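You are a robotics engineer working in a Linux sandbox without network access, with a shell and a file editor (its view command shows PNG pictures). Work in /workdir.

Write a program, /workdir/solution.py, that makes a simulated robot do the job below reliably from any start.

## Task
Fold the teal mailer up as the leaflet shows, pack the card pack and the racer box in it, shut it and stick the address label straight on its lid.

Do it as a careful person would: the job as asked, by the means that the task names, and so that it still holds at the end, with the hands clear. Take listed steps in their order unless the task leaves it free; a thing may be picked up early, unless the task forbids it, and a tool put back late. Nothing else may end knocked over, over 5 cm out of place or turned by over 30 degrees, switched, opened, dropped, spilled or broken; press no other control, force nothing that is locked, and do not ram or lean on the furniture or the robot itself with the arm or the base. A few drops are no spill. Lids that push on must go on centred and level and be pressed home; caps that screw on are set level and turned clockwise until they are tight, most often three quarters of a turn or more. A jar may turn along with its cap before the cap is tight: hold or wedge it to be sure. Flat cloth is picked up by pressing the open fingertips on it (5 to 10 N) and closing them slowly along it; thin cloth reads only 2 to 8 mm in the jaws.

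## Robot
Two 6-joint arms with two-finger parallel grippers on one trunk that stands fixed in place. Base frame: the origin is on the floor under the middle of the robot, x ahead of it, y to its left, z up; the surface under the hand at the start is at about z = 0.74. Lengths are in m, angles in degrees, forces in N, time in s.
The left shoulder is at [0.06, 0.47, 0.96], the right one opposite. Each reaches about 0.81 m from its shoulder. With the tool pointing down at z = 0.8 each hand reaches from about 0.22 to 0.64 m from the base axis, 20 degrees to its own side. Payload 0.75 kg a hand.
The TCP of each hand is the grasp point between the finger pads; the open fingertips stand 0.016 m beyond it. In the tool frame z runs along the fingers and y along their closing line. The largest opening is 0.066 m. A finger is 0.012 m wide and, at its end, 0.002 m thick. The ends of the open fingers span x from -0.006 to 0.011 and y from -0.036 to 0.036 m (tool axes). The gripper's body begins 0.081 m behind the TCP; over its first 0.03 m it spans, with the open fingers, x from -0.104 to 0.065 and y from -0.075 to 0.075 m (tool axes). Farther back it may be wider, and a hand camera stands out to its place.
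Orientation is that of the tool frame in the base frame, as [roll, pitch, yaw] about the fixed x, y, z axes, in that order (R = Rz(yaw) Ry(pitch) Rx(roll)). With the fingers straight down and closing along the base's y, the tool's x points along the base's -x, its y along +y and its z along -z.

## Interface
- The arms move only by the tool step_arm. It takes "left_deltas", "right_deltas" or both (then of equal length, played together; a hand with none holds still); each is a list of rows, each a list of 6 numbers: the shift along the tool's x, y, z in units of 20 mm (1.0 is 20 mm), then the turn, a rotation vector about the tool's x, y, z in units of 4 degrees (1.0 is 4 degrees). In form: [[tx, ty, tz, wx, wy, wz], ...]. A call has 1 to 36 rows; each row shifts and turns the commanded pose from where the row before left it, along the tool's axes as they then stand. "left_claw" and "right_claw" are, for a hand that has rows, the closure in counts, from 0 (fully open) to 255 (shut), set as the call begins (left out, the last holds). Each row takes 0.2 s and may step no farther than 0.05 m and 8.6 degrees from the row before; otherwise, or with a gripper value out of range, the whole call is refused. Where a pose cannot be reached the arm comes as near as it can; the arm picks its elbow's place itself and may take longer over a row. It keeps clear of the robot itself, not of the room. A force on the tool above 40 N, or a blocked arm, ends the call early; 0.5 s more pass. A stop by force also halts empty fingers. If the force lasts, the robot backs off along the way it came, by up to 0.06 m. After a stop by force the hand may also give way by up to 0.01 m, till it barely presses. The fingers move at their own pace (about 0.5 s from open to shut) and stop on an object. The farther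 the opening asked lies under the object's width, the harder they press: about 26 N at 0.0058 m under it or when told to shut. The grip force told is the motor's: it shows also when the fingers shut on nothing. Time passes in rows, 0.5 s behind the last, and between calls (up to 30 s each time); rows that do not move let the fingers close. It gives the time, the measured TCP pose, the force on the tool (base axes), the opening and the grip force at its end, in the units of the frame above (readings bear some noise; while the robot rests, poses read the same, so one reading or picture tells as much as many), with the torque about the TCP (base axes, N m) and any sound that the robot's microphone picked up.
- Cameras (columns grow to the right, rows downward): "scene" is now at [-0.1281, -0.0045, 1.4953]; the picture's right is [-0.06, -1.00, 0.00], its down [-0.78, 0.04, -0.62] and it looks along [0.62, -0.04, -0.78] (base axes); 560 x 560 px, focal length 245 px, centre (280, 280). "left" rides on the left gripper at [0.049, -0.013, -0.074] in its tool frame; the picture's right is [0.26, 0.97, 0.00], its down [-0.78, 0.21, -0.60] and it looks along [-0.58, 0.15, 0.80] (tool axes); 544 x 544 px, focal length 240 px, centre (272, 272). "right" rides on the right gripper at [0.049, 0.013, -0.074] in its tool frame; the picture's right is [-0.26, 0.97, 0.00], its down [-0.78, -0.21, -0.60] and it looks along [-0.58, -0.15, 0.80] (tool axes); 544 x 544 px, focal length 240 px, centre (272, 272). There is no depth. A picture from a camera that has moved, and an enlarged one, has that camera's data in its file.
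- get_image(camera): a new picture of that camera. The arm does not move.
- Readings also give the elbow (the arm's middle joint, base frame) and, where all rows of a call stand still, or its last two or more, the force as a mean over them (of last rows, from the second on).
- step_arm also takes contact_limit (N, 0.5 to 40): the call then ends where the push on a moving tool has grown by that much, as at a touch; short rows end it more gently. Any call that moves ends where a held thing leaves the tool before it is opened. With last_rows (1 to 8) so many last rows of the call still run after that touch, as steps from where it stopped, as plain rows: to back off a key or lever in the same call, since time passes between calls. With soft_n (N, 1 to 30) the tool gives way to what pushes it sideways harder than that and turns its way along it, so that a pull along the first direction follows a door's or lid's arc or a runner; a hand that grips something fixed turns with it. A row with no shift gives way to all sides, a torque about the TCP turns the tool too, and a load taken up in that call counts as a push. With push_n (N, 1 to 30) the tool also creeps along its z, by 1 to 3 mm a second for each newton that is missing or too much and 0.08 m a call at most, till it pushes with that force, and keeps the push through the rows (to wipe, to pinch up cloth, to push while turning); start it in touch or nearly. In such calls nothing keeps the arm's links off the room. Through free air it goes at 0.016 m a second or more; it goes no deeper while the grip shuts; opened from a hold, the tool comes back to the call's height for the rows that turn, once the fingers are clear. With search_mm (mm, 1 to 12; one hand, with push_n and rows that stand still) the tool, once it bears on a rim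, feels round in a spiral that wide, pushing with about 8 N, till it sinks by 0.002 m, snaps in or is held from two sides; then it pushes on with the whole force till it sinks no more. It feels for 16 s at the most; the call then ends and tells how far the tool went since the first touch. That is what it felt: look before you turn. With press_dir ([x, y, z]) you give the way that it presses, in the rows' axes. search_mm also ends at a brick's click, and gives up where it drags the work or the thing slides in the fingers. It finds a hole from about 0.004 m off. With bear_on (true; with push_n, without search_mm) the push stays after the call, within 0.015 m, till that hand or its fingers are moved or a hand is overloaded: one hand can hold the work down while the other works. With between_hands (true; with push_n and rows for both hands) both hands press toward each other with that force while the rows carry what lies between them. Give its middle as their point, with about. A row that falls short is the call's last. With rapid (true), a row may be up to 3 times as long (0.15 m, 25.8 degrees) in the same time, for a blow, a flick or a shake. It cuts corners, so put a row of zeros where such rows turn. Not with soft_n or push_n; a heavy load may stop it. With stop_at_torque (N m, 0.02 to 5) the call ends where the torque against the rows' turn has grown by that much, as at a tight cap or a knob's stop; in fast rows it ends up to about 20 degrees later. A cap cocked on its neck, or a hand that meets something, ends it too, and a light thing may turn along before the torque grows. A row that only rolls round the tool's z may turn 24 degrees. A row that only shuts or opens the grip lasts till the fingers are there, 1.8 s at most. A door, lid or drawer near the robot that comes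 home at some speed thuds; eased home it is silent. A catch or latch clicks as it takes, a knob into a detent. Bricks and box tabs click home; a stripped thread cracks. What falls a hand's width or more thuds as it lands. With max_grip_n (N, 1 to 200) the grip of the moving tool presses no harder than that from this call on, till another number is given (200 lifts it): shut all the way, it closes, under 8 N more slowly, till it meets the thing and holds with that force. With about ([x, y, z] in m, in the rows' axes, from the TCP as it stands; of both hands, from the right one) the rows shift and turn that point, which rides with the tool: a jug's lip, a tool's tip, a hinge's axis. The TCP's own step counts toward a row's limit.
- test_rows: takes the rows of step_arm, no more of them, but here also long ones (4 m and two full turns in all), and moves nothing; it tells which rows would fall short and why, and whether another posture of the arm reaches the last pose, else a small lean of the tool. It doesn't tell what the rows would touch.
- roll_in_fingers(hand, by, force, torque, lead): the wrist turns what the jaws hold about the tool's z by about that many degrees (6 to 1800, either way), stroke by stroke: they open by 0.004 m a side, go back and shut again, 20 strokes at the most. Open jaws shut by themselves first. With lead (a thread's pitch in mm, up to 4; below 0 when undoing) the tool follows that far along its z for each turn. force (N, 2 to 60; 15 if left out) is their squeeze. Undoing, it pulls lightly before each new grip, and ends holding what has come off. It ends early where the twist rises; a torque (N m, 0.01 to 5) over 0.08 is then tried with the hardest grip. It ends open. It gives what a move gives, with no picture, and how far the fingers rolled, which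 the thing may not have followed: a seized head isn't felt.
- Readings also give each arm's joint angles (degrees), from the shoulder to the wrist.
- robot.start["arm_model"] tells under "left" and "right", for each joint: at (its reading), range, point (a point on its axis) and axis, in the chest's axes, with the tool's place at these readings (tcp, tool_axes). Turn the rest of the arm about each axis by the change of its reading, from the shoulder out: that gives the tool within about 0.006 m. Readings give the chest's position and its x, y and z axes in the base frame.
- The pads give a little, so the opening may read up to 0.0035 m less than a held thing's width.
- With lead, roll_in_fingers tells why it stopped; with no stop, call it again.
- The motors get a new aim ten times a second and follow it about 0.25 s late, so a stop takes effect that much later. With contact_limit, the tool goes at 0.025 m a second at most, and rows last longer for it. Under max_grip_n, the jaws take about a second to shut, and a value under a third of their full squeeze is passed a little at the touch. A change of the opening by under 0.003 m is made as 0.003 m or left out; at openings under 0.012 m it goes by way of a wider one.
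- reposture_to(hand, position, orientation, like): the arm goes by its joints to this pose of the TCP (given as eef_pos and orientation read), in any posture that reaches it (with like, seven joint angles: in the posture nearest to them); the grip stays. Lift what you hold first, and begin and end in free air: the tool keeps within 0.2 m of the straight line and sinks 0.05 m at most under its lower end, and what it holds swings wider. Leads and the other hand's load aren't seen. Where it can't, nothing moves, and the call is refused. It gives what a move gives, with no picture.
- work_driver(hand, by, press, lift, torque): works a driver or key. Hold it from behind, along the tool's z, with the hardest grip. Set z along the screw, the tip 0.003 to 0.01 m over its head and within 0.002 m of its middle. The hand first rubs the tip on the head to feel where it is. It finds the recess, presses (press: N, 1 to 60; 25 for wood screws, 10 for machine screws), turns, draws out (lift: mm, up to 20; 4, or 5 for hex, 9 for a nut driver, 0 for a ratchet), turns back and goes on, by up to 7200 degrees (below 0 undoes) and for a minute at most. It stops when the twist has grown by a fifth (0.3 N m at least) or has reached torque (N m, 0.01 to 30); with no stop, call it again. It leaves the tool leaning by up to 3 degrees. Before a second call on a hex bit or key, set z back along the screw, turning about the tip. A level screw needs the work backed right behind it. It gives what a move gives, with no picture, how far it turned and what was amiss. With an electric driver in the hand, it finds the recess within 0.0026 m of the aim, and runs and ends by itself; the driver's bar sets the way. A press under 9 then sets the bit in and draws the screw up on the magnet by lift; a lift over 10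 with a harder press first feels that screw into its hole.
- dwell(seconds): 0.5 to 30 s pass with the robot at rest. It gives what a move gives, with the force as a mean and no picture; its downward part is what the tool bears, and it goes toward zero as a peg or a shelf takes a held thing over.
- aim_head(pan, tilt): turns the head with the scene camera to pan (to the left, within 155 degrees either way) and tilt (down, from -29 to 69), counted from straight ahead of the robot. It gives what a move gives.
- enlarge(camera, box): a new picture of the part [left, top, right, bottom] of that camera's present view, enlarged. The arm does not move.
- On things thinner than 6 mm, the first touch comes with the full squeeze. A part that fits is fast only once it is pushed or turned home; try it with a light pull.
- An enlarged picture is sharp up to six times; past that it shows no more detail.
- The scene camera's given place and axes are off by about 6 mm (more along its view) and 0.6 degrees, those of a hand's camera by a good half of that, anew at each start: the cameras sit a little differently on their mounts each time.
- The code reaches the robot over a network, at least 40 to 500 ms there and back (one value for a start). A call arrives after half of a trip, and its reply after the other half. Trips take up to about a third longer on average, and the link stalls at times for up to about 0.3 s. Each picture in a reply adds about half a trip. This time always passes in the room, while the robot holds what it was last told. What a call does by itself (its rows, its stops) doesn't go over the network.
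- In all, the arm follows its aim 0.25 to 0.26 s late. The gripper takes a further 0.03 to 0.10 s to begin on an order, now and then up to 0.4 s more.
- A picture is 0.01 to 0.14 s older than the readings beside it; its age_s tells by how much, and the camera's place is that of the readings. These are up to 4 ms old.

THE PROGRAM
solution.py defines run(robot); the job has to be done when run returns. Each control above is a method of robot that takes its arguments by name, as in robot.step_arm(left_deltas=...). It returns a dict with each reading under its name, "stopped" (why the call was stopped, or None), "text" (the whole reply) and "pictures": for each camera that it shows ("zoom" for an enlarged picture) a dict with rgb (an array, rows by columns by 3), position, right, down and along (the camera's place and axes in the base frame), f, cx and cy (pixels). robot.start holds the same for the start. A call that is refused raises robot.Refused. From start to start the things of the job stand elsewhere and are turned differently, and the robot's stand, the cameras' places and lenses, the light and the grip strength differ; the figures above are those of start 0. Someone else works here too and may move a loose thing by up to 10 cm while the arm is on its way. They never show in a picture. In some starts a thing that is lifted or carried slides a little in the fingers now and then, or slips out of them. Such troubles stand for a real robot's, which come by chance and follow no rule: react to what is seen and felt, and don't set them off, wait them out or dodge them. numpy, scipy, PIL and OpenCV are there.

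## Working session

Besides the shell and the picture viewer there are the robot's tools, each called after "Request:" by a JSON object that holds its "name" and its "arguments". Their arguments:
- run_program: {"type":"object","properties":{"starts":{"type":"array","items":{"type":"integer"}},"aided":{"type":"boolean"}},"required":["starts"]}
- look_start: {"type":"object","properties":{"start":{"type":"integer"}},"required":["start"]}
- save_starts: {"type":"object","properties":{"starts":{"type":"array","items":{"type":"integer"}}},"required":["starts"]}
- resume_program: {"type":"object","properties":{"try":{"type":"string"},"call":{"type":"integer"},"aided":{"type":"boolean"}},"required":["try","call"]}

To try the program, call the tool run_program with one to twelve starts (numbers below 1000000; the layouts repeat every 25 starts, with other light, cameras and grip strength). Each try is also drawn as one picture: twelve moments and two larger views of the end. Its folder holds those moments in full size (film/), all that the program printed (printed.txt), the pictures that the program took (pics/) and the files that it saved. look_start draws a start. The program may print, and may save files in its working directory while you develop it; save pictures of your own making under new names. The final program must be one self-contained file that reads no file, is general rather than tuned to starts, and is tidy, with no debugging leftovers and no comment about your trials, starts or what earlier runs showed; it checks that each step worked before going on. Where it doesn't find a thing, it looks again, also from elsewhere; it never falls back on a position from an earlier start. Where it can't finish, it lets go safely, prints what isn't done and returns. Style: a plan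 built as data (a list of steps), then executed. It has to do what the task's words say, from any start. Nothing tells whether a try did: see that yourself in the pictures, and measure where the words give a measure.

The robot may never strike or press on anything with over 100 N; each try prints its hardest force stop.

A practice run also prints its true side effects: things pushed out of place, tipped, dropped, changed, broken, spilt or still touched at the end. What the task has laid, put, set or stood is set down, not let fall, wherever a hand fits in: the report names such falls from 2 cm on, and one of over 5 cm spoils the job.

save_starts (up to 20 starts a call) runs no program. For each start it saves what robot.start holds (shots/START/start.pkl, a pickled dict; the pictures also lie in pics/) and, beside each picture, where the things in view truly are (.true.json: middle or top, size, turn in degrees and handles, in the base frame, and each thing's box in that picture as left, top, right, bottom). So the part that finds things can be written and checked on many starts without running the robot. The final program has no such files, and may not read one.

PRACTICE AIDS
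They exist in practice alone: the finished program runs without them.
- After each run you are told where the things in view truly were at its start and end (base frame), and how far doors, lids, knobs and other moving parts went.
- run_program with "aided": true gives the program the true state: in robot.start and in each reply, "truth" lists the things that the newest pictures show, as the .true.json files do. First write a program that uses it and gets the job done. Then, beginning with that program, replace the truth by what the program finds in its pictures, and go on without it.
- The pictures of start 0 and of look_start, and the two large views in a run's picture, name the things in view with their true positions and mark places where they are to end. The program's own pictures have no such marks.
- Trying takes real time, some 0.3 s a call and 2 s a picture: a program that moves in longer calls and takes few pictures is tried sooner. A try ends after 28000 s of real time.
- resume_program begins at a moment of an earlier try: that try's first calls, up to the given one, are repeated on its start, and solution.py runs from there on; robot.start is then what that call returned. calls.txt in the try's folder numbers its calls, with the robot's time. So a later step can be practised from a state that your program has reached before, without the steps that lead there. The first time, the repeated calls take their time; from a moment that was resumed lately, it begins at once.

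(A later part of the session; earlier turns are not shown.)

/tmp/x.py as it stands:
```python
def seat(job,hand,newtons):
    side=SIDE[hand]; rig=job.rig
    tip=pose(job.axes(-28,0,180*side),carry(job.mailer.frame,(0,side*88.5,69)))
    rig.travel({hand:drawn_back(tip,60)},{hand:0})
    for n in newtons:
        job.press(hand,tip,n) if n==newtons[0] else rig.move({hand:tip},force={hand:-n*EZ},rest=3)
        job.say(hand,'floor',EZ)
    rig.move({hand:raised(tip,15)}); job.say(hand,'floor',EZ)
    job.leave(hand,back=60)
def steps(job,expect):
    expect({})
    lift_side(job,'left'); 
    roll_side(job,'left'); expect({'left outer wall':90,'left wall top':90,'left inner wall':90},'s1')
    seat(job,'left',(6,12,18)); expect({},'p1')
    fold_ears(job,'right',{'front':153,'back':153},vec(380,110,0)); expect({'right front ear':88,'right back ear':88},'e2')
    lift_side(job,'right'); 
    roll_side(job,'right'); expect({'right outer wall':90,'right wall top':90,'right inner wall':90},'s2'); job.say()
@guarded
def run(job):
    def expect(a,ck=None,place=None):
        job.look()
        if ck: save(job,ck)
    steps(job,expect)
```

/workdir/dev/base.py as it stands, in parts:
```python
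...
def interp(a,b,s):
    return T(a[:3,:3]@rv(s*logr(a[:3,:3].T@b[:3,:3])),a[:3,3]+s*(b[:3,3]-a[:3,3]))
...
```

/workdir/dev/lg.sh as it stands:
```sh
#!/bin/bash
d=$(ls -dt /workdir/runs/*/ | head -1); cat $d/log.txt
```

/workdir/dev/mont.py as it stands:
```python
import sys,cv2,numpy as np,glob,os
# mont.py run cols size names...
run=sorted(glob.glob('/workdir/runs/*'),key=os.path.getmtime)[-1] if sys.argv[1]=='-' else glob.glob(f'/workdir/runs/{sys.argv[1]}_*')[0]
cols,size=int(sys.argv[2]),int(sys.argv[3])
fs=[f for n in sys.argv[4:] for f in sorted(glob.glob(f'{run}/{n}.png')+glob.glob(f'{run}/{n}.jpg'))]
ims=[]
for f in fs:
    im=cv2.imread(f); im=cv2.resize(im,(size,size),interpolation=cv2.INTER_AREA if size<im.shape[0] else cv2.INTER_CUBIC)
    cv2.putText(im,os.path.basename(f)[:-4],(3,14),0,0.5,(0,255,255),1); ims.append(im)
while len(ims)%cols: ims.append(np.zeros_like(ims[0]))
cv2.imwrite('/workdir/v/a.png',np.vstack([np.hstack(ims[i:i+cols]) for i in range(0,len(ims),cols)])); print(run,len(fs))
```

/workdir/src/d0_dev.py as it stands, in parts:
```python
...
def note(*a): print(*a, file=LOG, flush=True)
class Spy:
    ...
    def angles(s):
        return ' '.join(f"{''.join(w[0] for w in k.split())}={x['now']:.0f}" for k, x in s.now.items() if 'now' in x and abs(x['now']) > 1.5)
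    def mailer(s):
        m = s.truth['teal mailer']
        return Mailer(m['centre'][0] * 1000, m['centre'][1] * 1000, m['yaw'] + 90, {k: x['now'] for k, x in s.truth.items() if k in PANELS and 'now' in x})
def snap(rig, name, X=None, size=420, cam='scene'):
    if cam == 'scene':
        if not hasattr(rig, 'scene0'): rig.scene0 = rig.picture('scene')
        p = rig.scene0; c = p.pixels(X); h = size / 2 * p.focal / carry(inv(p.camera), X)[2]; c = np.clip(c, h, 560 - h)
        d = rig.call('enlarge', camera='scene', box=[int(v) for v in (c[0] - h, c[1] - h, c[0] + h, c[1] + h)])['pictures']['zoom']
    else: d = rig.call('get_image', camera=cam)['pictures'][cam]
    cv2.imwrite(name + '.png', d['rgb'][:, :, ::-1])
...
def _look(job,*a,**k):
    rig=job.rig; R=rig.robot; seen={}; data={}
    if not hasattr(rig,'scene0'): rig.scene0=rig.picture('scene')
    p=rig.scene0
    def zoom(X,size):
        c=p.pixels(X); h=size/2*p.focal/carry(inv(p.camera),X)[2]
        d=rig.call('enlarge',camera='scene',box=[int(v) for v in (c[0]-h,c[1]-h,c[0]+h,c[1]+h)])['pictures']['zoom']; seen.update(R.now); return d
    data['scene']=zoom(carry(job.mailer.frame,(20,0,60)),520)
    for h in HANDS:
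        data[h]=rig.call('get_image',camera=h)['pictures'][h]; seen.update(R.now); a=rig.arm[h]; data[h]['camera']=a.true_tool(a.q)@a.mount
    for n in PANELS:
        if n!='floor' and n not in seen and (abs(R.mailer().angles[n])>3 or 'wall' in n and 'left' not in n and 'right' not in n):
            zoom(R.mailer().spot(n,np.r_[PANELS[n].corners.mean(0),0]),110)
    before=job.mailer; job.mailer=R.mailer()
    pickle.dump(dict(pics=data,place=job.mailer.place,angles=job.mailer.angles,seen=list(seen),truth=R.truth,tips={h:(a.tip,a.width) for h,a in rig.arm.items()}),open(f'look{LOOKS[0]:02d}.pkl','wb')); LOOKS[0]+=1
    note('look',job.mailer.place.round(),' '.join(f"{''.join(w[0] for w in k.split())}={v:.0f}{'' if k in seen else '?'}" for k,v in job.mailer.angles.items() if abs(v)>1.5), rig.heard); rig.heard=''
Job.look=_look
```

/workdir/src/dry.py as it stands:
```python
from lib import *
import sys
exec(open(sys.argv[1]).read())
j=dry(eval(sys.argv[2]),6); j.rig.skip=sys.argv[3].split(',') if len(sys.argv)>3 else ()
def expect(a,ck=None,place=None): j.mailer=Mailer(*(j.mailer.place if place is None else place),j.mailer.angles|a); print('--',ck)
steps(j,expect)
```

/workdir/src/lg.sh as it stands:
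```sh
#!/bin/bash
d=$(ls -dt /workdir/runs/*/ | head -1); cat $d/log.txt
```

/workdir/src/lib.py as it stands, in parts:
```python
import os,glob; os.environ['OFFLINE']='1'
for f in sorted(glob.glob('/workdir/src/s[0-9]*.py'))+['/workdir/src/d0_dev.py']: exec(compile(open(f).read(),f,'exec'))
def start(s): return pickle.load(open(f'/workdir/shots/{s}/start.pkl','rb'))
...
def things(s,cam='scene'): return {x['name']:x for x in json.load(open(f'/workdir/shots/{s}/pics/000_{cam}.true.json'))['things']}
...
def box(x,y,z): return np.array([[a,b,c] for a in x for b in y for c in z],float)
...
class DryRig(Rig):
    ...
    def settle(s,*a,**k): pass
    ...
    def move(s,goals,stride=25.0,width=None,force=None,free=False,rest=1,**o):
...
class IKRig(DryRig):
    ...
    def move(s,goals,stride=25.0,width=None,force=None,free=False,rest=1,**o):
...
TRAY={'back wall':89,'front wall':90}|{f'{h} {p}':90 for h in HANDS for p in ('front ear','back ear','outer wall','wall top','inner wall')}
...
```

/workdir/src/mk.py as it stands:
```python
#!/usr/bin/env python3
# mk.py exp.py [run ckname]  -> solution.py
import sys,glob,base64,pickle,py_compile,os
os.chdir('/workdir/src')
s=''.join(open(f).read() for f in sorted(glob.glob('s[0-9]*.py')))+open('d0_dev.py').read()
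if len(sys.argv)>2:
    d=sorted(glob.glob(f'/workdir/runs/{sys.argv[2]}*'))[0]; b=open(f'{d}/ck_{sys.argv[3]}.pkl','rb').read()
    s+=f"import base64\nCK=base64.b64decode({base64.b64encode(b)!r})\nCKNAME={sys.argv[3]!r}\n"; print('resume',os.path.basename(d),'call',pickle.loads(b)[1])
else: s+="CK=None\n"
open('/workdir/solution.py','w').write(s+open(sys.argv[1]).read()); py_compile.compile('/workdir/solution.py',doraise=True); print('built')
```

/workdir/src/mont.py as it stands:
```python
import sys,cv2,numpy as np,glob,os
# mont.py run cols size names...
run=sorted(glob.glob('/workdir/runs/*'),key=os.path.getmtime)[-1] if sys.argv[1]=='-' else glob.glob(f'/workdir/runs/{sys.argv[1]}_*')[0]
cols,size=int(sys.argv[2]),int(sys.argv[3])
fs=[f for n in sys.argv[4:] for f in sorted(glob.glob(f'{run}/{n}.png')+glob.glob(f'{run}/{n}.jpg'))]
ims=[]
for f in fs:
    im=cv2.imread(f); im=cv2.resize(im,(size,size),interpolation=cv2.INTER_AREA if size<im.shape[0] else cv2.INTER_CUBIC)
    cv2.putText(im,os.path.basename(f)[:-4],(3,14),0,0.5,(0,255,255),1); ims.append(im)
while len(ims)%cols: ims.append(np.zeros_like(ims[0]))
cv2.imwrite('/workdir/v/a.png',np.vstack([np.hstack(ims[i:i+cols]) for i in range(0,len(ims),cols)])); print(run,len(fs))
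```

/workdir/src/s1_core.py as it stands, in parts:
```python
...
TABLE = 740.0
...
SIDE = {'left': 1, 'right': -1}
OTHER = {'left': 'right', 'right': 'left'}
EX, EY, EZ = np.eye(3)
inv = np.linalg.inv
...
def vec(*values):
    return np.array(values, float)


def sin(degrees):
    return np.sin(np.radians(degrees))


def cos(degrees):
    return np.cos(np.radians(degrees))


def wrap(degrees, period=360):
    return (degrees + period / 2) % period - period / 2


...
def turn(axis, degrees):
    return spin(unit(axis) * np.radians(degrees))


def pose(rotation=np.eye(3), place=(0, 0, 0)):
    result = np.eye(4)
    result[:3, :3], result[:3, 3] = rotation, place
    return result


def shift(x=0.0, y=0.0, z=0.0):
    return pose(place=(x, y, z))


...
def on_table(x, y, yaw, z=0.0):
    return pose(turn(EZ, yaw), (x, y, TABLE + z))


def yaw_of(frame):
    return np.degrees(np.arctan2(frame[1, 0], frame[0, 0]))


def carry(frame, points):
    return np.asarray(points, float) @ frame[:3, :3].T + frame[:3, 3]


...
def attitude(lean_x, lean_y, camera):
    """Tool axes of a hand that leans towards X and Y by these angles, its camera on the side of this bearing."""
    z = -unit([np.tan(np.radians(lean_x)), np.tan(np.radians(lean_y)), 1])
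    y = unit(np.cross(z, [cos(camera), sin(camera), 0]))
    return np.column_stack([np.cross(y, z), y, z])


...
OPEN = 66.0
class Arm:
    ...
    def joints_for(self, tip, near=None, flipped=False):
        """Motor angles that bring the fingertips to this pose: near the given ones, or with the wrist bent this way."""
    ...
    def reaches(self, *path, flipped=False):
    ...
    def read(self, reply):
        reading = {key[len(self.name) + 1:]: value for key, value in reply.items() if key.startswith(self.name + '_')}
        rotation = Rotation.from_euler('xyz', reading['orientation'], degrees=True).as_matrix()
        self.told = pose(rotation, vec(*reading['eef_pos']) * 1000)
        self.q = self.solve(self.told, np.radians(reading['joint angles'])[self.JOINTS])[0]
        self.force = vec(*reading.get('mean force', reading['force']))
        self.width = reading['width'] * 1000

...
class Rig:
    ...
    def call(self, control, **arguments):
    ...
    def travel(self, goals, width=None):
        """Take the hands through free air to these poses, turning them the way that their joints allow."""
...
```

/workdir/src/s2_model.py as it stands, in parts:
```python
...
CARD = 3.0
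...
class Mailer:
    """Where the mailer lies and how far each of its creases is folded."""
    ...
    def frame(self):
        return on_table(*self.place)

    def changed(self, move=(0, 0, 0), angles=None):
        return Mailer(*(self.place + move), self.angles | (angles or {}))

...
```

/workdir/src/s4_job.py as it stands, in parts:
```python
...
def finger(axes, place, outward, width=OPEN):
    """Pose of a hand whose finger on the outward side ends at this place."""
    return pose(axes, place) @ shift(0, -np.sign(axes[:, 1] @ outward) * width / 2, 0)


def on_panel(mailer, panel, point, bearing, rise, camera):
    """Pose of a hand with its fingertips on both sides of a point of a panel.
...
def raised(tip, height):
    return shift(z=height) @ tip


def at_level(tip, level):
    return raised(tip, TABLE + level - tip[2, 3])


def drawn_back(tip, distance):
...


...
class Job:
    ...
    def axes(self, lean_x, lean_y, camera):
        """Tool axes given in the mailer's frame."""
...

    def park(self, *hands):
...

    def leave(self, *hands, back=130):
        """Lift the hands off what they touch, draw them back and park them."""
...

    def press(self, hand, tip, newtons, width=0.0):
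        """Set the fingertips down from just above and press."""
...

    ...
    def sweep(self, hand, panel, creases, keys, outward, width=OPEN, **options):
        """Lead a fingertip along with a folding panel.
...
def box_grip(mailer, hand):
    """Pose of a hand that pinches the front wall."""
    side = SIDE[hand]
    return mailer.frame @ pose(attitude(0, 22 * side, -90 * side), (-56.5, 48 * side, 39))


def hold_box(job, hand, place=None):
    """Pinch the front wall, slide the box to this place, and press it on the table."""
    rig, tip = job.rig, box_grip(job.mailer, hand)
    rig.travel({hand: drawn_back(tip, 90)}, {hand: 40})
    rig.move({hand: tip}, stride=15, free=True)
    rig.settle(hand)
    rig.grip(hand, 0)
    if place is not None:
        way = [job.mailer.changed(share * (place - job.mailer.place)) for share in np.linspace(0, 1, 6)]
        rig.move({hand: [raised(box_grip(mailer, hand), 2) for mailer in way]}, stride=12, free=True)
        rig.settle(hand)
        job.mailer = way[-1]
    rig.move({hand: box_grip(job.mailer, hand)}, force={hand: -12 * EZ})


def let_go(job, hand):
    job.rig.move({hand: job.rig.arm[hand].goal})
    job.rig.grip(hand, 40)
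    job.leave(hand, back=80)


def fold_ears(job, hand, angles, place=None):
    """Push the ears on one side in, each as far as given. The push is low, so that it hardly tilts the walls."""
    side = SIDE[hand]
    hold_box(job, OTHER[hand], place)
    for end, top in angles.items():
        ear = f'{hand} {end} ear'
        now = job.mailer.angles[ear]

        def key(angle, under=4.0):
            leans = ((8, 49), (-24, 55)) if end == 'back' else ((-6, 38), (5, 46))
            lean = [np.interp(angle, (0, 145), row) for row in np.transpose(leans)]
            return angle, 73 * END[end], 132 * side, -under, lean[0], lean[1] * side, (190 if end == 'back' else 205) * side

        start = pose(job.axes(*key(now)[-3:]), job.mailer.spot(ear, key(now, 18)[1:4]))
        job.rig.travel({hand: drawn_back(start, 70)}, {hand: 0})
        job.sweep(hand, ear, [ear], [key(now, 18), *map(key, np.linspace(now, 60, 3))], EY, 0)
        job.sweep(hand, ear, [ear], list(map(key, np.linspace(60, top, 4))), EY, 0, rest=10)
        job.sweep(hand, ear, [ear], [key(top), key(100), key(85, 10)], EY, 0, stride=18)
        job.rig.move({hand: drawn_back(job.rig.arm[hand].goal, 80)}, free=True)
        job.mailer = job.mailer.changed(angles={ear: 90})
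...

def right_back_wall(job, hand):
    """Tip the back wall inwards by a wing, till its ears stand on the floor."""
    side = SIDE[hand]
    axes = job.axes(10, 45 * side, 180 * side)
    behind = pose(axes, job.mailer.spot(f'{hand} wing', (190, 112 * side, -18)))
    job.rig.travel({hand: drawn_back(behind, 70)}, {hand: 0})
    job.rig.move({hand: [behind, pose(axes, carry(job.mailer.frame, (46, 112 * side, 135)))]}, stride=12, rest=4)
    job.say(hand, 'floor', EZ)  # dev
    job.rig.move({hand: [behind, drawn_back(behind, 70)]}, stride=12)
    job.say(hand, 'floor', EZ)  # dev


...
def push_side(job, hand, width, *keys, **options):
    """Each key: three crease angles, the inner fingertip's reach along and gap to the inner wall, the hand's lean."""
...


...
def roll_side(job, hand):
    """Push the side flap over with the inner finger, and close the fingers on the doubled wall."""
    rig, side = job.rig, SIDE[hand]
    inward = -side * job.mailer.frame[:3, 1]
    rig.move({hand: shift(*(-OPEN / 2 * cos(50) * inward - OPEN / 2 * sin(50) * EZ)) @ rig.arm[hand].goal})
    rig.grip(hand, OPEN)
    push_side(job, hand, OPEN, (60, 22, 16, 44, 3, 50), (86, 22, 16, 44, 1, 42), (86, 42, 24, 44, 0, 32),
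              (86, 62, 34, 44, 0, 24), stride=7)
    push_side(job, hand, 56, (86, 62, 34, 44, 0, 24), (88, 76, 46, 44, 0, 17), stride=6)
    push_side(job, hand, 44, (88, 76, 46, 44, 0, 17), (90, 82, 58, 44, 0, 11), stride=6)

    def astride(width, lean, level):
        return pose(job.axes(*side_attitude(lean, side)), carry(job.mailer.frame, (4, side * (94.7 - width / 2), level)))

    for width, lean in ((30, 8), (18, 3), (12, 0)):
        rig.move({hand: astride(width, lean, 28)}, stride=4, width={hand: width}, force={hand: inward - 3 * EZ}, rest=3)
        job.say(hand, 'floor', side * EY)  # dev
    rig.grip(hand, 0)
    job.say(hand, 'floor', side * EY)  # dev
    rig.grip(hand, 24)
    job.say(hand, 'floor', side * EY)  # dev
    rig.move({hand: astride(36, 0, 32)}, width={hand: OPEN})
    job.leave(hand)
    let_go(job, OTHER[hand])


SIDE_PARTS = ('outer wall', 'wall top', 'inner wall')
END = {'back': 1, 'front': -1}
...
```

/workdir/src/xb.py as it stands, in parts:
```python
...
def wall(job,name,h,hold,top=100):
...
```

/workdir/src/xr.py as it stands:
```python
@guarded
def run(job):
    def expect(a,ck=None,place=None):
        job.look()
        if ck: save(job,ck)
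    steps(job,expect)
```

```bash
cd /workdir/src; python3 - <<'E'
s=open('s4_job.py').read()
a=s.index('def hold_box'); b=s.index('def right_back_wall')
s=s[:a]+'''def hold_box(job, hand, place=None):
    """Pinch the front wall, slide the box to this place, and press it on the table."""
    rig, tip = job.rig, box_grip(job.mailer, hand)
    rig.travel({hand: drawn_back(tip, 90)}, {hand: 40})
    rig.move({hand: tip}, stride=15, free=True)
    rig.settle(hand)
    rig.grip(hand, 0)
    if place is not None:
        way = [job.mailer.changed(share * (place - job.mailer.place)) for share in np.linspace(0, 1, 6)]
        rig.move({hand: [raised(box_grip(mailer, hand), 2) for mailer in way]}, stride=12, free=True)
        rig.settle(hand)
        job.mailer = way[-1]
    rig.move({hand: box_grip(job.mailer, hand)}, force={hand: -12 * EZ})


def follow_box(job, hand):
    """A pinched box is where the hand that holds it has been pushed to."""
    offset = (job.rig.arm[hand].tip - box_grip(job.mailer, hand))[:2, 3]
    job.mailer = job.mailer.changed((*offset, 0))
    note('follow', offset, job.mailer.place)  # dev


def let_go(job, hand):
    job.rig.move({hand: job.rig.arm[hand].goal})
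    job.rig.grip(hand, 40)
    job.leave(hand, back=80)


def push_flap(job, hand, flap, point, leans, camera, top, rest):
    """Fold an upright flap over with the closed fingers on this point of it. The hand leans as given at 0 and 150 degrees."""
    side, now = SIDE[hand], job.mailer.angles[flap]

    def key(angle, under=4.0):
        lean = [np.interp(angle, (0, 150), row) for row in np.transpose(leans)]
        return angle, point[0], point[1] * side, -under, lean[0], lean[1] * side, camera * side

    start = pose(job.axes(*key(now)[-3:]), job.mailer.spot(flap, key(now, 18)[1:4]))
    job.rig.travel({hand: drawn_back(start, 70)}, {hand: 0})
    job.sweep(hand, flap, [flap], [key(now, 18), *map(key, np.linspace(now, top, 6))], EY, 0, rest=rest)
    job.sweep(hand, flap, [flap], [key(top), key(100), key(85, 10)], EY, 0, stride=18)
    job.rig.move({hand: drawn_back(job.rig.arm[hand].goal, 80)}, free=True)
    job.mailer = job.mailer.changed(angles={flap: 90})


def fold_ears(job, hand, angles, place=None):
    """Push the ears on one side in, each as far as given. The push is low, so that it hardly tilts the walls."""
    hold_box(job, OTHER[hand], place)
    for end, top in angles.items():
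        leans, camera = (((8, 49), (-24, 55)), 190) if end == 'back' else (((-6, 38), (5, 46)), 205)
        push_flap(job, hand, f'{hand} {end} ear', (73 * END[end], 132), leans, camera, top, 10)
    job.park(hand)
    let_go(job, OTHER[hand])


'''+s[b:]
a=s.index("SIDE_PARTS = (")
s=s[:a]+'''def wall_top(job, hand, lean=32):
    """Pose of the closed fingers on top of a side wall, leaning out of the lid's way."""
    side = SIDE[hand]
    return pose(job.axes(-14, lean * side, 180 * side), carry(job.mailer.frame, (0, 89 * side, 69.5)))


def seat_side(job, hand):
    """Press a side wall down, so that its tabs click into the floor."""
    tip = wall_top(job, hand)
    job.rig.travel({hand: drawn_back(tip, 60)}, {hand: 0})
    job.press(hand, tip, 6)
    job.say(hand, 'floor', EZ)  # dev
    job.rig.move({hand: tip}, force={hand: -14 * EZ}, rest=3)
    job.say(hand, 'floor', EZ)  # dev
    job.leave(hand, back=60)


# ---------------------------------------------------------------- packing and shutting

def pack(job, name, y):
    """Take a thing by its long sides and set it down in the box, lengthwise towards the lid."""
    rig, (thing, size) = job.rig, job.things[name]
    hold = pose(attitude(-9, 0, 0), (0, 0, size[2] - 11))
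    home = job.mailer.frame @ shift(1, y, CARD) @ hold
    arm = rig.arm['left']
    grips = [grip for grip in (thing @ hold, thing @ pose(turn(EZ, 180)) @ hold) if arm.reaches(raised(grip, 180), grip)]
    grip = min(grips, key=lambda grip: np.abs(arm.joints_for(grip) - arm.joints_for(home)).max())
    rig.travel({'left': at_level(grip, 190)}, {'left': OPEN})
    rig.move({'left': raised(grip, 25)}, free=True)
    rig.settle('left')
    rig.move({'left': grip}, stride=8, free=True)
    rig.grip('left', 0, rest=7, max_grip_n=12)
    job.say('left', 'floor', EZ)  # dev
    rig.move({'left': [raised(grip, 20), at_level(grip, 190)]}, stride=20, carrying=True, free=True)
    rig.travel({'left': pose(home[:3, :3], carry(job.mailer.frame, (-10, 150, 190)))})
    rig.move({'left': [at_level(home, 150), at_level(home, 95)]}, carrying=True, free=True)
    job.say('left', 'floor', EZ)  # dev
    rig.move({'left': raised(home, 5)}, stride=12, carrying=True, free=True)
    rig.settle('left')
    rig.move({'left': home}, stride=3, force={'left': -2 * EZ}, rest=2)
    job.say('left', 'floor', EZ)  # dev
    rig.grip('left', size[1] + 6, max_grip_n=200)
    job.say('left', 'floor', EZ)  # dev
    rig.move({'left': [raised(home, 30), at_level(home, 120)]}, stride=15, free=True)
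    rig.move({'left': pose(home[:3, :3], carry(job.mailer.frame, (-10, 150, 190)))}, free=True)
    job.park('left')


def crease_tuck(job, angle, seconds):
    """Pinch the tuck flap from the side and fold it well over."""
    rig, now = job.rig, job.mailer.angles['tuck flap']

    def grip(angle):
        return on_panel(job.mailer.changed(angles={'tuck flap': angle}), 'tuck flap', (267, 58, CARD / 2), 70, 0, -1)

    rig.travel({'left': drawn_back(grip(now), 90)}, {'left': 44})
    rig.move({'left': grip(now)}, stride=15, free=True)
    rig.grip('left', 0)
    rig.move({'left': list(map(grip, np.linspace(now, angle, 16)[1:]))}, stride=10)
    rig.call('dwell', seconds=seconds)
    job.say('left', 'tuck flap', EZ)  # dev
    rig.move({'left': list(map(grip, np.linspace(angle, angle - 62, 7)[1:]))}, stride=15)
    rig.grip('left', 30)
    job.leave('left', back=90)


def crease_wing(job, hand, angle):
    hold_box(job, OTHER[hand])
    push_flap(job, hand, f'{hand} wing', (180, 126), ((25, 52), (-42, 68)), 180, angle, 10)
    job.park(hand)
    let_go(job, OTHER[hand])


def shut_lid(job):
    """With one finger on the lid and one on the tuck flap, lead the flap in behind the front wall. Then press the lid home."""
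    rig = job.rig

    def astride(angle):
        folded, slant = job.mailer.changed(angles={'lid': angle, 'tuck flap': 113}), np.interp(angle, (0, 67), (12, 38))
        reach = 38 * cos(slant) / sin(113)
        front = folded.spot('tuck flap', (231.4 + reach, 10, 0))
        rear = folded.spot('lid', (231.4 - 38 * sin(slant) + reach * cos(113), 10, 0))
        return pose(job.axes(slant - angle, 0, -90), (front + rear) / 2)

    def behind(angle):
        spot = job.mailer.changed(angles={'lid': angle}).spot('lid', (205, 10, 0))
        return finger(job.axes(np.interp(angle, (67, 90), (-29, -15)), 0, -90), spot, job.mailer.frame[:3, 0])

    rig.travel({'right': drawn_back(wall_top(job, 'right'), 60), 'left': raised(astride(0), 70)}, {'right': 0, 'left': 54})
    job.press('right', wall_top(job, 'right'), 10)
    now = job.mailer.angles['lid']
    rig.move({'left': [raised(shift(*4 * job.mailer.frame[:3, 0]) @ astride(now), 35), astride(now)]}, stride=8)
    rig.grip('left', 41)
    job.say('left', 'floor', EZ)  # dev
    for a, b in ((now, 25), (25, 45), (45, 58), (58, 67)):
        rig.move({'left': list(map(astride, np.linspace(a, b, 6)[1:]))}, stride=6)
        job.say('left', 'floor', EZ)  # dev
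    rig.move({'left': behind(69)}, width={'left': OPEN}, stride=5)
    job.say('left', 'floor', EZ)  # dev
    rig.move({'left': list(map(behind, np.linspace(70, 90, 5)))}, stride=6, force={'left': -4 * EZ})
    job.say('left', 'floor', EZ)  # dev
    rig.move({'left': behind(90)}, force={'left': -12 * EZ}, rest=10)
    job.say('left', 'floor', EZ)  # dev
    job.leave('left', 'right', back=80)


'''+s[a:]
s=s.replace('''    rig.move({hand: shift(*(-OPEN / 2 * cos(50) * inward - OPEN / 2 * sin(50) * EZ)) @ rig.arm[hand].goal})
    rig.grip(hand, OPEN)
''','''    rig.move({hand: shift(*(-OPEN / 2 * cos(50) * inward - OPEN / 2 * sin(50) * EZ)) @ rig.arm[hand].goal})
    rig.grip(hand, OPEN)
    follow_box(job, OTHER[hand])
''').replace('''    push_side(job, hand, 56,''','''    follow_box(job, OTHER[hand])
    push_side(job, hand, 56,''')
open('s4_job.py','w').write(s)
s=open('d0_dev.py').read()
s=s.replace("    before=job.mailer; job.mailer=R.mailer()\n","""    before=job.mailer; job.mailer=R.mailer()
    for n in ('card pack','racer box'):
        if n not in seen: zoom(vec(*R.truth[n]['centre'])*1000,200)
    job.things=true_things(R.truth)
""")
s+='''
def true_things(t):
    out={}
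    for n,extra,size in (('card pack',90,(90,56,18)),('racer box',0,(95,40,22))):
        x=t[n]; out[n]=(on_table(x['centre'][0]*1000,x['centre'][1]*1000,x['yaw']+extra,x['foot_top_z'][0]*1000-TABLE),size)
    return out
'''
s=s.replace("rig.heard); rig.heard=''","rig.heard,*[(n[0],carry(inv(job.mailer.frame),f[:3,3]).round(1),round(wrap(yaw_of(f)-job.mailer.place[2],180))) for n,(f,z) in job.things.items() if f[2,3]<TABLE+7]); rig.heard=''")
open('d0_dev.py','w').write(s)
s=open('dry.py').read()
s=s.replace("def expect","j.things=true_things(things(13))\ndef expect")
open('dry.py','w').write(s)
E
cat > x9.py <<'E'
def steps(job,expect):
    expect({})
    seat_side(job,'right'); expect({},'p2')
    hold_box(job,'left',vec(380,0,0)); let_go(job,'left'); expect({},'m')
    pack(job,'card pack',-24); expect({},'i1')
    pack(job,'racer box',34); expect({},'i2')
    crease_tuck(job,140,3); expect({'tuck flap':78},'t')
    crease_wing(job,'left',156); expect({},'w1')
    crease_wing(job,'right',156); expect({},'w2')
    shut_lid(job); expect({'lid':90,'tuck flap':90},'shut'); job.say()
E
python3 dry.py x9.py "Mailer(380,110,0,TRAY)" floor,rwt,riw,row,fw,rw,lw,tf,lid
```

```text
-- None
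-- p2
8 l.f--liw=5
10 l.f--liw=5
11 l.f--liw=5
-- m
-- i1
-- i2
-- t
43 r.rail-tf=5
51 r.rail-tf=2
-- w1
54 l.rail-tf=5 l.rail-lw=0 l.f--liw=5
55 l.f--liw=5 l.rail-lw=0
56 l.f--liw=5 l.rail-lw=0
57 l.f--liw=5 l.rail-lw=0
58 l.f--liw=5 l.rail-lw=0
59 l.f--liw=5 l.rail-lw=0
60 l.f--liw=5 l.rail-lw=0
61 l.f--liw=5 l.rail-lw=0
62 l.rail-lw=0 l.rail-tf=2
-- w2Traceback (most recent call last):
  File "/workdir/src/dry.py", line 7, in <module>
    steps(j,expect)
    ~~~~~^^^^^^^^^^
  File "<string>", line 10, in steps
  File "/workdir/src/s4_job.py", line 422, in shut_lid
    rig.travel({'right': drawn_back(wall_top(job, 'right'), 60), 'left': raised(astride(0), 70)}, {'right': 0, 'left': 54})
    ~~~~~~~~~~^^^^^^^^^^^^^^^^^^^^^^^^^^^^^^^^^^^^^^^^^^^^^^^^^^^^^^^^^^^^^^^^^^^^^^^^^^^^^^^^^^^^^^^^^^^^^^^^^^^^^^^^^^^^^
  File "/workdir/src/s1_core.py", line 341, in travel
    ends = {hand: (self.arm[hand].q, self.arm[hand].joints_for(goal, flipped=self.arm[hand].flipped))
                                     ~~~~~~~~~~~~~~~~~~~~~~~~~^^^^^^^^^^^^^^^^^^^^^^^^^^^^^^^^^^^^^^
  File "/workdir/src/s1_core.py", line 194, in joints_for
    raise Setback(f'the {self.name} hand cannot reach {tip[:3, 3].round()}')
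lib.Setback: the left hand cannot reach [421.  10. 968.]
```

```bash
cd /workdir/src; python3 - <<'E'
s=open('s4_job.py').read()
s=s.replace('''    side = SIDE[hand]
    return mailer.frame @ pose(attitude(0, 22 * side, -90 * side), (-56.5, 48 * side, 39))
''','''    side = SIDE[hand]
    lean, y = (6, 8) if mailer.angles['tuck flap'] > 20 else (22, 48)
    return mailer.frame @ pose(attitude(0, lean * side, -90 * side), (-56.5, y * side, 39))
''').replace('''"""Pose of a hand that pinches the front wall."""''','''"""Pose of a hand that pinches the front wall: near its end, or between the wings once the lid's flaps are folded."""''')
s=s.replace("return pose(job.axes(slant - angle, 0, -90), (front + rear) / 2)","return pose(job.axes(slant - angle, 0, -90), (front + rear) / 2)").replace("231.4 + reach, 10, 0","231.4 + reach, 25, 0").replace("reach * cos(113), 10, 0","reach * cos(113), 25, 0").replace("(205, 10, 0)","(205, 25, 0)").replace("raised(astride(0), 70)","raised(astride(0), 50)").replace("(0, 67), (12, 38)","(0, 67), (8, 38)")
open('s4_job.py','w').write(s)
E
cat > o10.py <<'E'
from lib import *
A=TRAY|{'tuck flap':78}
for y in (0,30,60):
  for x in (340,360,380):
    print(x,y,*[f'{n}: {reach(f,Mailer(x,y,0,A))}' for n,f in (('tuck',lambda j:crease_tuck(j,140,0)),('lw',lambda j:crease_wing(j,'left',156)),('rw',lambda j:crease_wing(j,'right',156)),('shut',shut_lid))],sep=' | ')
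E
python3 o10.py
```

```text
340 | 0 | tuck: 24l1/92 | lw: 24r5/42 | rw: 24l5/42 | shut: Xl[316 25 838 ]
360 | 0 | tuck: 23l1/90 | lw: 26r5/42 | rw: 26l5/42 | shut: Xl[401 25 949 ]
380 | 0 | tuck: 22l1/89 | lw: 27r1/41 | rw: 27l1/41 | shut: Xl[421 25 949 ]
340 | 30 | tuck: 25l1/95 | lw: 22r5/45 | rw: 26l5/39 | shut: Xl[317 55 841 ]
360 | 30 | tuck: 24l1/93 | lw: 24r5/45 | rw: 28l5/39 | shut: Xl[335 55 836 ]
380 | 30 | tuck: 23l1/92 | lw: 22r1/44 | rw: 27r1/38 | shut: Xl[354 55 833 ]
340 | 60 | tuck: 25l1/98 | lw: 20r5/48 | rw: 28l5/36 | shut: Xl[317 85 841 ]
360 | 60 | tuck: 25l1/96 | lw: 18r1/48 | rw: 28r1/35 | shut: Xl[336 85 838 ]
380 | 60 | tuck: 24l1/94 | lw: 16r1/47 | rw: 25r1/35 | shut: Xl[354 85 833 ]
```

```bash
cd /workdir/src; python3 - <<'E'
s=open('s4_job.py').read()
s=s.replace("return pose(job.axes(slant - angle, 0, -90), (front + rear) / 2)","return pose(axes(slant - angle), (front + rear) / 2)")
s=s.replace("finger(job.axes(np.interp(angle, (67, 90), (-29, -15)), 0, -90), spot","finger(axes(np.interp(angle, (67, 90), (-29, -15))), spot")
s=s.replace('''    def astride(angle):
        folded,''','''    def axes(lean):
        return job.mailer.frame[:3, :3] @ turn(EY, lean) @ attitude(0, LY, CAM)

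    def astride(angle):
        folded,''')
s+='LY,CAM=20,90\n'
s=s.replace('def wall_top(job, hand, lean=32)','def wall_top(job, hand, lean=36)')
open('s4_job.py','w').write(s)
E
cat > o10.py <<'E'
import lib
from lib import *
A=TRAY|{'tuck flap':78}
for lib.LY,lib.CAM in ((15,90),(25,90),(35,90),(20,-90),(35,-90)):
  for x in (350,380):
    print(lib.LY,lib.CAM,x,*[f'{y}: {reach(shut_lid,Mailer(x,y,0,A))}' for y in (-30,0,30,60)],sep=' | ')
E
python3 o10.py
```

```text
15 | 90 | 350 | -30: 23l1/17 | 0: 30l1/16 | 30: 35l1/15 | 60: 40l1/14
15 | 90 | 380 | -30: Xl[421 -5 949 ] | 0: 24l1/19 | 30: 31l1/18 | 60: 35l1/18
25 | 90 | 350 | -30: 31l1/17 | 0: 36l1/15 | 30: 40l1/12 | 60: 42r1/9
25 | 90 | 380 | -30: 26l1/19 | 0: 31l1/15 | 30: 36l1/12 | 60: 39r1/9
35 | 90 | 350 | -30: 36l1/3 | 0: Xl[295 25 812 ] | 30: Xl[325 55 836 ] | 60: Xl[326 85 838 ]
35 | 90 | 380 | -30: 31l1/3 | 0: 26l5/1 | 30: Xl[353 55 831 ] | 60: Xl[354 85 833 ]
20 | -90 | 350 | -30: Xl[325 -5 836 ] | 0: Xl[325 25 836 ] | 30: Xl[326 55 838 ] | 60: Xl[326 85 838 ]
20 | -90 | 380 | -30: Xl[353 -5 831 ] | 0: Xl[353 25 831 ] | 30: Xl[353 55 831 ] | 60: Xl[354 85 833 ]
35 | -90 | 350 | -30: Xl[325 -5 836 ] | 0: Xl[293 25 806 ] | 30: Xl[324 55 833 ] | 60: Xl[323 85 831 ]
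35 | -90 | 380 | -30: Xl[353 -5 831 ] | 0: Xl[353 25 831 ] | 30: Xl[331 55 824 ] | 60: 7l3/7
```

```bash
cd /workdir/src; sed -i 's/^LY,CAM=20,90/LY,CAM=17,90/' s4_job.py; cat >> x9.py <<'E'
    if job.rig.robot:
        L=job.rig.robot.truth['address label']; c=vec(*L['centre'])*1000; f=on_table(c[0],c[1],L['yaw']+90)
        snap(job.rig,'t0',c,200)
        for i,(p,ax) in enumerate((((-50,40,115),attitude(0,30,90)),((-40,-10,115),attitude(0,0,180)),((-55,50,95),attitude(0,55,90)))):
            try:
                job.rig.travel({'right':f@pose(ax,p)},{'right':OPEN}); snap(job.rig,f't{i+1}',cam='right')
            except Setback as e: note(e)
E
python3 dry.py x9.py "Mailer(380,110,0,TRAY)" floor,rwt,riw,row,fw,rw,lw,tf,lid | tail -22
```

```text
-- None
-- p2
8 l.f--liw=5
10 l.f--liw=5
11 l.f--liw=5
-- m
-- i1
-- i2
-- t
43 r.rail-tf=0
51 r.rail-tf=0
-- w1
54 l.rail-tf=0
62 l.rail-tf=0
-- w2
-- shut
```

```bash
cd /workdir/src; python3 - <<'E'
s=open('s4_job.py').read()
s=s.replace('''    lean, y = (6, 8) if mailer.angles['tuck flap'] > 20 else (22, 48)
    return mailer.frame @ pose(attitude(0, lean * side, -90 * side), (-56.5, y * side, 39))
''','''    if mailer.angles['tuck flap'] > 20:
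        return mailer.frame @ pose(attitude(-22, 0, 0), (-28, 89.8 * side, 50))
    return mailer.frame @ pose(attitude(0, 22 * side, -90 * side), (-56.5, 48 * side, 39))
''').replace("near its end, or between the wings once the lid's flaps are folded.","or a side wall once the lid's flaps hang over the box.")
open('s4_job.py','w').write(s)
E
python3 dry.py x9.py "Mailer(380,110,0,TRAY)" floor,rwt,riw,row,fw,rw,lw,tf,lid,low,liw,lwt,lfe,rfe | tail -22; cat x9.py xr.py > /tmp/x.py; python3 mk.py /tmp/x.py 060 s2
```

```text
-- None
-- p2
-- m
-- i1
-- i2
-- t
-- w1
-- w2
-- shut
resume 060_start13 call 486
built
```

Request:
{"name": "resume_program", "arguments": {"try": "060_start13", "call": 486, "aided": true}}

```text
start 13: the program ran to its end; ended at 1215 s after 229 calls; force stops 0; side effects: none; picture: runs/061_start13/film.png
truly, at the start (base frame, m): teal mailer middle [0.348, 0.0, 0.741], turned -90.0 degrees; card pack middle [0.345, 0.323, 0.758], turned -6.0 degrees; teal mailer inside top [0.352, 0.0, 0.743], turned -90.0 degrees; racer box middle [0.365, 0.452, 0.76], turned -13.0 degrees; address label middle [0.278, -0.348, 0.815], turned -99.0 degrees; teal mailer right outer wall middle [0.347, -0.126, 0.741], turned to -0.0 degrees (shut 90.0, open 0.0); teal mailer left inner wall middle [0.348, 0.197, 0.741], turned to 0.0 degrees (shut 90.0, open 0.0); teal mailer right wall top middle [0.347, -0.162, 0.741], turned to 0.0 degrees (shut 90.0, open 0.0); teal mailer right front ear middle [0.26, -0.115, 0.741], turned to -0.0 degrees (shut 90.0, open 0.0); teal mailer left wall top middle [0.348, 0.162, 0.741], turned to 0.0 degrees (shut 90.0, open 0.0); teal mailer right back ear middle [0.435, -0.115, 0.741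], turned to 0.0 degrees (shut 90.0, open 0.0); teal mailer right inner wall middle [0.347, -0.197, 0.741], turned to 0.0 degrees (shut 90.0, open 0.0); teal mailer left outer wall middle [0.348, 0.126, 0.741], turned to -0.0 degrees (shut 90.0, open 0.0); teal mailer front wall middle [0.259, 0.0, 0.741], turned to 0.0 degrees (shut 90.0, open 0.0); teal mailer back wall middle [0.437, 0.0, 0.741], turned to -0.0 degrees (shut 90.0, open 0.0); teal mailer left back ear middle [0.436, 0.115, 0.741], turned to 0.0 degrees (shut 90.0, open 0.0)
truly, at the end (base frame, m): teal mailer middle [0.362, 0.014, 0.741], turned -83.0 degrees; card pack middle [0.361, -0.005, 0.752], turned -83.0 degrees; teal mailer inside top [0.366, 0.015, 0.743], turned -83.0 degrees; racer box middle [0.356, 0.051, 0.754], turned -173.0 degrees; address label middle [0.278, -0.348, 0.815], turned -99.0 degrees; label feeder middle [0.319, -0.355, 0.777], turned -99.0 degrees; teal mailer right front ear middle [0.342, -0.08, 0.773], turned to 86.9 degrees (shut 90.0, open 0.0); teal mailer left lid wing middle [0.356, 0.097, 0.833], turned to 87.7 degrees (shut 90.0, open 0.0); teal mailer right inner wall middle [0.375, -0.085, 0.806], turned to 77.9 degrees (shut 90.0, open 0.0); teal mailer right outer wall middle [0.376, -0.097, 0.768], turned to 54.1 degrees (shut 90.0, open 0.0); order board middle [0.355, 0.392, 0.744], turned -9.0 degrees; teal mailer left wall top middle [0.351, 0.104, 0.806], turned to 92.4 degrees (shut 90.0, open 0.0); teal mailer right lid wing middle [0.406, -0.084, 0.857], turned to -31.3 degrees (shut 90.0, open 0.0); teal mailer left outer wall middle [0.351, 0.107, 0.774], turned to 89.6 degrees (shut 90.0, open 0.0); teal mailer tuck flap middle [0.322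, 0.009, 0.879], turned to 71.6 degrees (shut 90.0, open 0.0); teal mailer lid middle [0.384, 0.017, 0.848], turned to 41.3 degrees (shut 90.0, open 0.0)
truly, parts that move: teal mailer right outer wall turns from 90 (shut) to 0 (open) degrees: -0 at the start, -0 to 90.4 on the way, 54.1 at the end; teal mailer left inner wall turns from 90 (shut) to 0 (open) degrees: 0 at the start, -0.1 to 104.5 on the way, 87 at the end; teal mailer right wall top turns from 90 (shut) to 0 (open) degrees: 0 at the start, 0 to 99 on the way, 38.8 at the end; teal mailer right front ear turns from 90 (shut) to 0 (open) degrees: -0 at the start, -12.1 to 145.2 on the way, 86.9 at the end; teal mailer left wall top turns from 90 (shut) to 0 (open) degrees: 0 at the start, -0.3 to 99.4 on the way, 92.4 at the end; teal mailer right back ear turns from 90 (shut) to 0 (open) degrees: 0 at the start, -25.1 to 153.4 on the way, 113.1 at the end; teal mailer right inner wall turns from 90 (shut) to 0 (open) degrees: 0 at the start, -0.4 to 111 on the way, 77.9 at the end; teal mailer left outer wall turns from 90 (shut) to 0 (open) degrees: -0 at the start, -0 to 90.4 on the way, 89.6 at the end
```

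```bash
cd /workdir/src; ./lg.sh | sed -E 's/ ?(l|r)(fe|be|ow)=(89|90)\??//g' | cut -c1-200
```

```text
look [380. 111.   0.] fw=90 bw=88? lwt=93 liw=86 rwt=70? riw=109? rw=4? 
s00 rwt=69 riw=109 rw=4 fw=90 bw=88 at [380. 111.   0.] tip [ -0.7 -89.7  70.4] F [-2. -4. 15.] w 0.0
s01 rwt=69 riw=109 rw=4 fw=90 bw=88 at [380. 111.   0.] tip [ -0.6 -89.7  70.5] F [-4. -7. 23.] w 0.0
look [380. 111.   0.] fw=90 bw=88? lwt=93 liw=86 rwt=70? riw=109? rw=4? 
== checkpoint p2 call 518 t 866.7
look [379.  -1.   0.] fw=90? bw=88? lwt=93 liw=86 rwt=70 riw=108? rw=4 
== checkpoint m call 537 t 896.1
s02 rw=4 lwt=93 liw=86 rwt=70 at [379.  -1.   0.] tip [-62.2 327.3  14.8] F [ 1. -1.  3.] w 55.1
s03 rwt=70 fw=90 riw=108 bw=88 rw=4 lwt=93 at [379.  -1.   0.] tip [ 2.2  4.5 94.2] F [ 2. -3.  4.] w 55.1
s04 fw=90 riw=108 bw=88 rwt=70 liw=86 at [379.  -1.   0.] tip [0.2 4.5 8.6] F [-7. 12.  8.] w 55.1
s05 fw=90 riw=108 bw=88 rwt=70 liw=86 at [379.  -1.   0.] tip [0.4 8.  8.8] F [ 0. -1. -0.] w 61.9
look [379.  -1.   0.] fw=90? bw=88? lwt=93 liw=86 rwt=70 riw=108? rw=4  ('c', array([  0., -23.,   3.]), 0)
== checkpoint i1 call 567 t 951.0
s06 rw=4 rwt=70 riw=108 at [379.  -1.   0.] tip [-10.2 471.8  19.5] F [ 2. -1.  4.] w 38.8
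s07 lwt=93 liw=86 fw=90 bw=88 rwt=70 at [379.  -1.   0.] tip [ 1.2 52.4 94.2] F [ 1. -2.  4.] w 38.8
s08 liw=86 fw=90 lwt=93 bw=88 riw=108 at [379.  -1.   0.] tip [ 0.1 55.2 13.8] F [-3.  4.  8.] w 38.8
s09 liw=86 fw=90 lwt=93 bw=88 riw=108 at [379.  -1.   0.] tip [-0.3 59.2 14. ] F [-5.  7.  0.] w 46.0
look [379.  -1.   0.] fw=90? bw=88? lwt=93 liw=86 rwt=70 riw=108? rw=4  ('c', array([  0., -23.,   3.]), 0) ('r', array([ 1., 36.,  3.]), 0)
== checkpoint i2 call 597 t 1005.0
s10 tf=124 lwt=93 l=11 liw=86 bw=90 fw=90 rwt=70 at [413.   1.   0.] tip [267.9  57.5  -2.8] F [-4.  2.  5.] w 1.9
look [400.   0.   0.] fw=90? bw=90? tf=71? lwt=93 liw=86 rwt=70 riw=107 rw=3  ('c', array([ -3., -23.,   3.]), 1) ('r', array([-2., 36.,  3.]), 1)
== checkpoint t call 615 t 1039.2
s11 lw=150 rwt=70 riw=110 l=-3 lwt=93 tf=71 fw=90 liw=86 bw=88 at [399.   0.   0.] tip [175.9 129.6  -5. ] F [-7.  6.  4.] w 0.0
s12 lw=84 rwt=70 riw=110 lwt=93 fw=90 liw=86 rw=3 at [399.   0.   0.] tip [173.8 131.   -9.8] F [-0. -2. -8.] w 0.0
look [398.   0.   0.] fw=90? bw=88? tf=71? lwt=93 liw=86? lw=84 rfe=87 row=52 rwt=54 riw=63 rw=3  ('c', array([ -2., -18.,   3.]), 0) ('r', array([-1., 36.,  3.]), 0)
== checkpoint w1 call 644 t 1093.6
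s13 lwt=94 liw=87 rw=37 l=15 lw=83 riw=64 fw=90 tf=71 at [392.   0.  -2.] tip [179.9 -50.1   5.3] F [ -4. -10.   5.] w 0.0
s14 rw=19 lwt=94 liw=87 lw=83 riw=64 fw=90 rwt=55 rbe=88 at [385.  -3.  -5.] tip [185.3 -93.8  -2.4] F [ 0.  1. -6.] w 0.0
look [393.  -1.  -2.] fw=90? bw=91? l=4? tf=71? lwt=92 liw=87? lw=83 rfe=86 rbe=88? row=50 rwt=55 riw=64 rw=18  ('c', array([ -3.4, -18.1,   3. ]), 0) ('r', array([-1.3, 36. ,  3. ]), 1)
== checkpoint w2 call 674 t 1148.6
s15 riw=64 tf=116 rwt=55 row=50 rfe=88 l=5 rw=18 rbe=88 lw=83 fw=90 bw=91 at [394.  -1.  -2.] tip [  6.9  25.  156. ] F [ 11. -11.   4.] w 40.7
s16 riw=64 tf=111 rwt=55 rw=17 row=50 rfe=88 rbe=88 l=20 lw=83 lwt=92 fw=90 at [394.  -1.  -2.] tip [ 24.2  24.4 147.8] F [ 11. -11.   3.] w 41.0
s17 riw=69 tf=114 rwt=51 rw=-19 row=51 rfe=88 l=35 lw=87 lwt=92 fw=90 at [394.  -1.  -2.] tip [  7.9  24.5 135.1] F [ 8. -9.  5.] w 41.4
s18 riw=83 tf=117 rwt=37 rw=-40 l=46 row=52 rbe=93 lw=88 lwt=92 fw=90 at [394.  -1.  -2.] tip [  0.8  23.4 121.8] F [ 3. -2. 12.] w 42.2
s19 riw=95 tf=117 rwt=24 rw=-52 l=57 row=54 rfe=93 rbe=98 lw=88 lwt=92 fw=90 at [394.  -1.  -2.] tip [ -4.2  22.  110.5] F [ 2. -2. 13.] w 42.2
s20 riw=85 tf=102 rwt=35 rw=-47 row=53 l=56 rfe=95 rbe=98 lw=88 fw=90 lwt=92 at [384.   2.   3.] tip [  1.4  22.6 108.9] F [ 10. -10.   1.] w 66.1
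s21 riw=108 tf=90 rw=-56 rwt=11 l=67 row=56 rfe=100 rbe=103 lw=88 fw=90 lwt=92 at [384.   2.   4.] tip [ 1.9 19.4 96.4] F [-6. 15. 27.] w 66.1
s22 riw=110 rw=-60 tf=85 rwt=9 l=72 row=57 rfe=114 rbe=113 fw=90 lw=89 lwt=92 at [384.   2.   4.] tip [ 0.4 19.4 91.3] F [ 3.  2. 36.] w 66.1
look [362.  14.   7.] fw=90? bw=91? l=41? tf=72? lwt=92 liw=87 lw=88 rfe=87 rbe=113? row=54 rwt=39 riw=78 rw=-31  ('c', array([ -3.3, -18.7,   3. ]), 0) ('r', array([-1.4, 37.5,  3. ]), 0)
== checkpoint shut call 707 t 1193.8
s23 lw=88 rw=-31 rwt=39 lwt=92 riw=78 liw=87 row=54 rfe=87 at [362.  14.   7.] tip [ -29.1 -304.3  219.8] F [-8. -2. -3.] w 0.0
```

```bash
cd /workdir/src; sed -n '348,360p' ../runs/060_start13/calls.txt; python3 mont.py - 4 400 's10' 's11' 's15' 's18' 't0' 't1' 't2' 't3'
```

```text
348 645.9 s enlarge
349 647.5 s step_arm
350 647.8 s enlarge
351 649.4 s step_arm
352 649.6 s enlarge
353 651.9 s step_arm
354 652.1 s enlarge
355 653.9 s step_arm
356 657.4 s step_arm
357 660.5 s step_arm
358 661.6 s step_arm
359 663.4 s step_arm
360 666.5 s step_arm
/workdir/runs/061_start13 8
```

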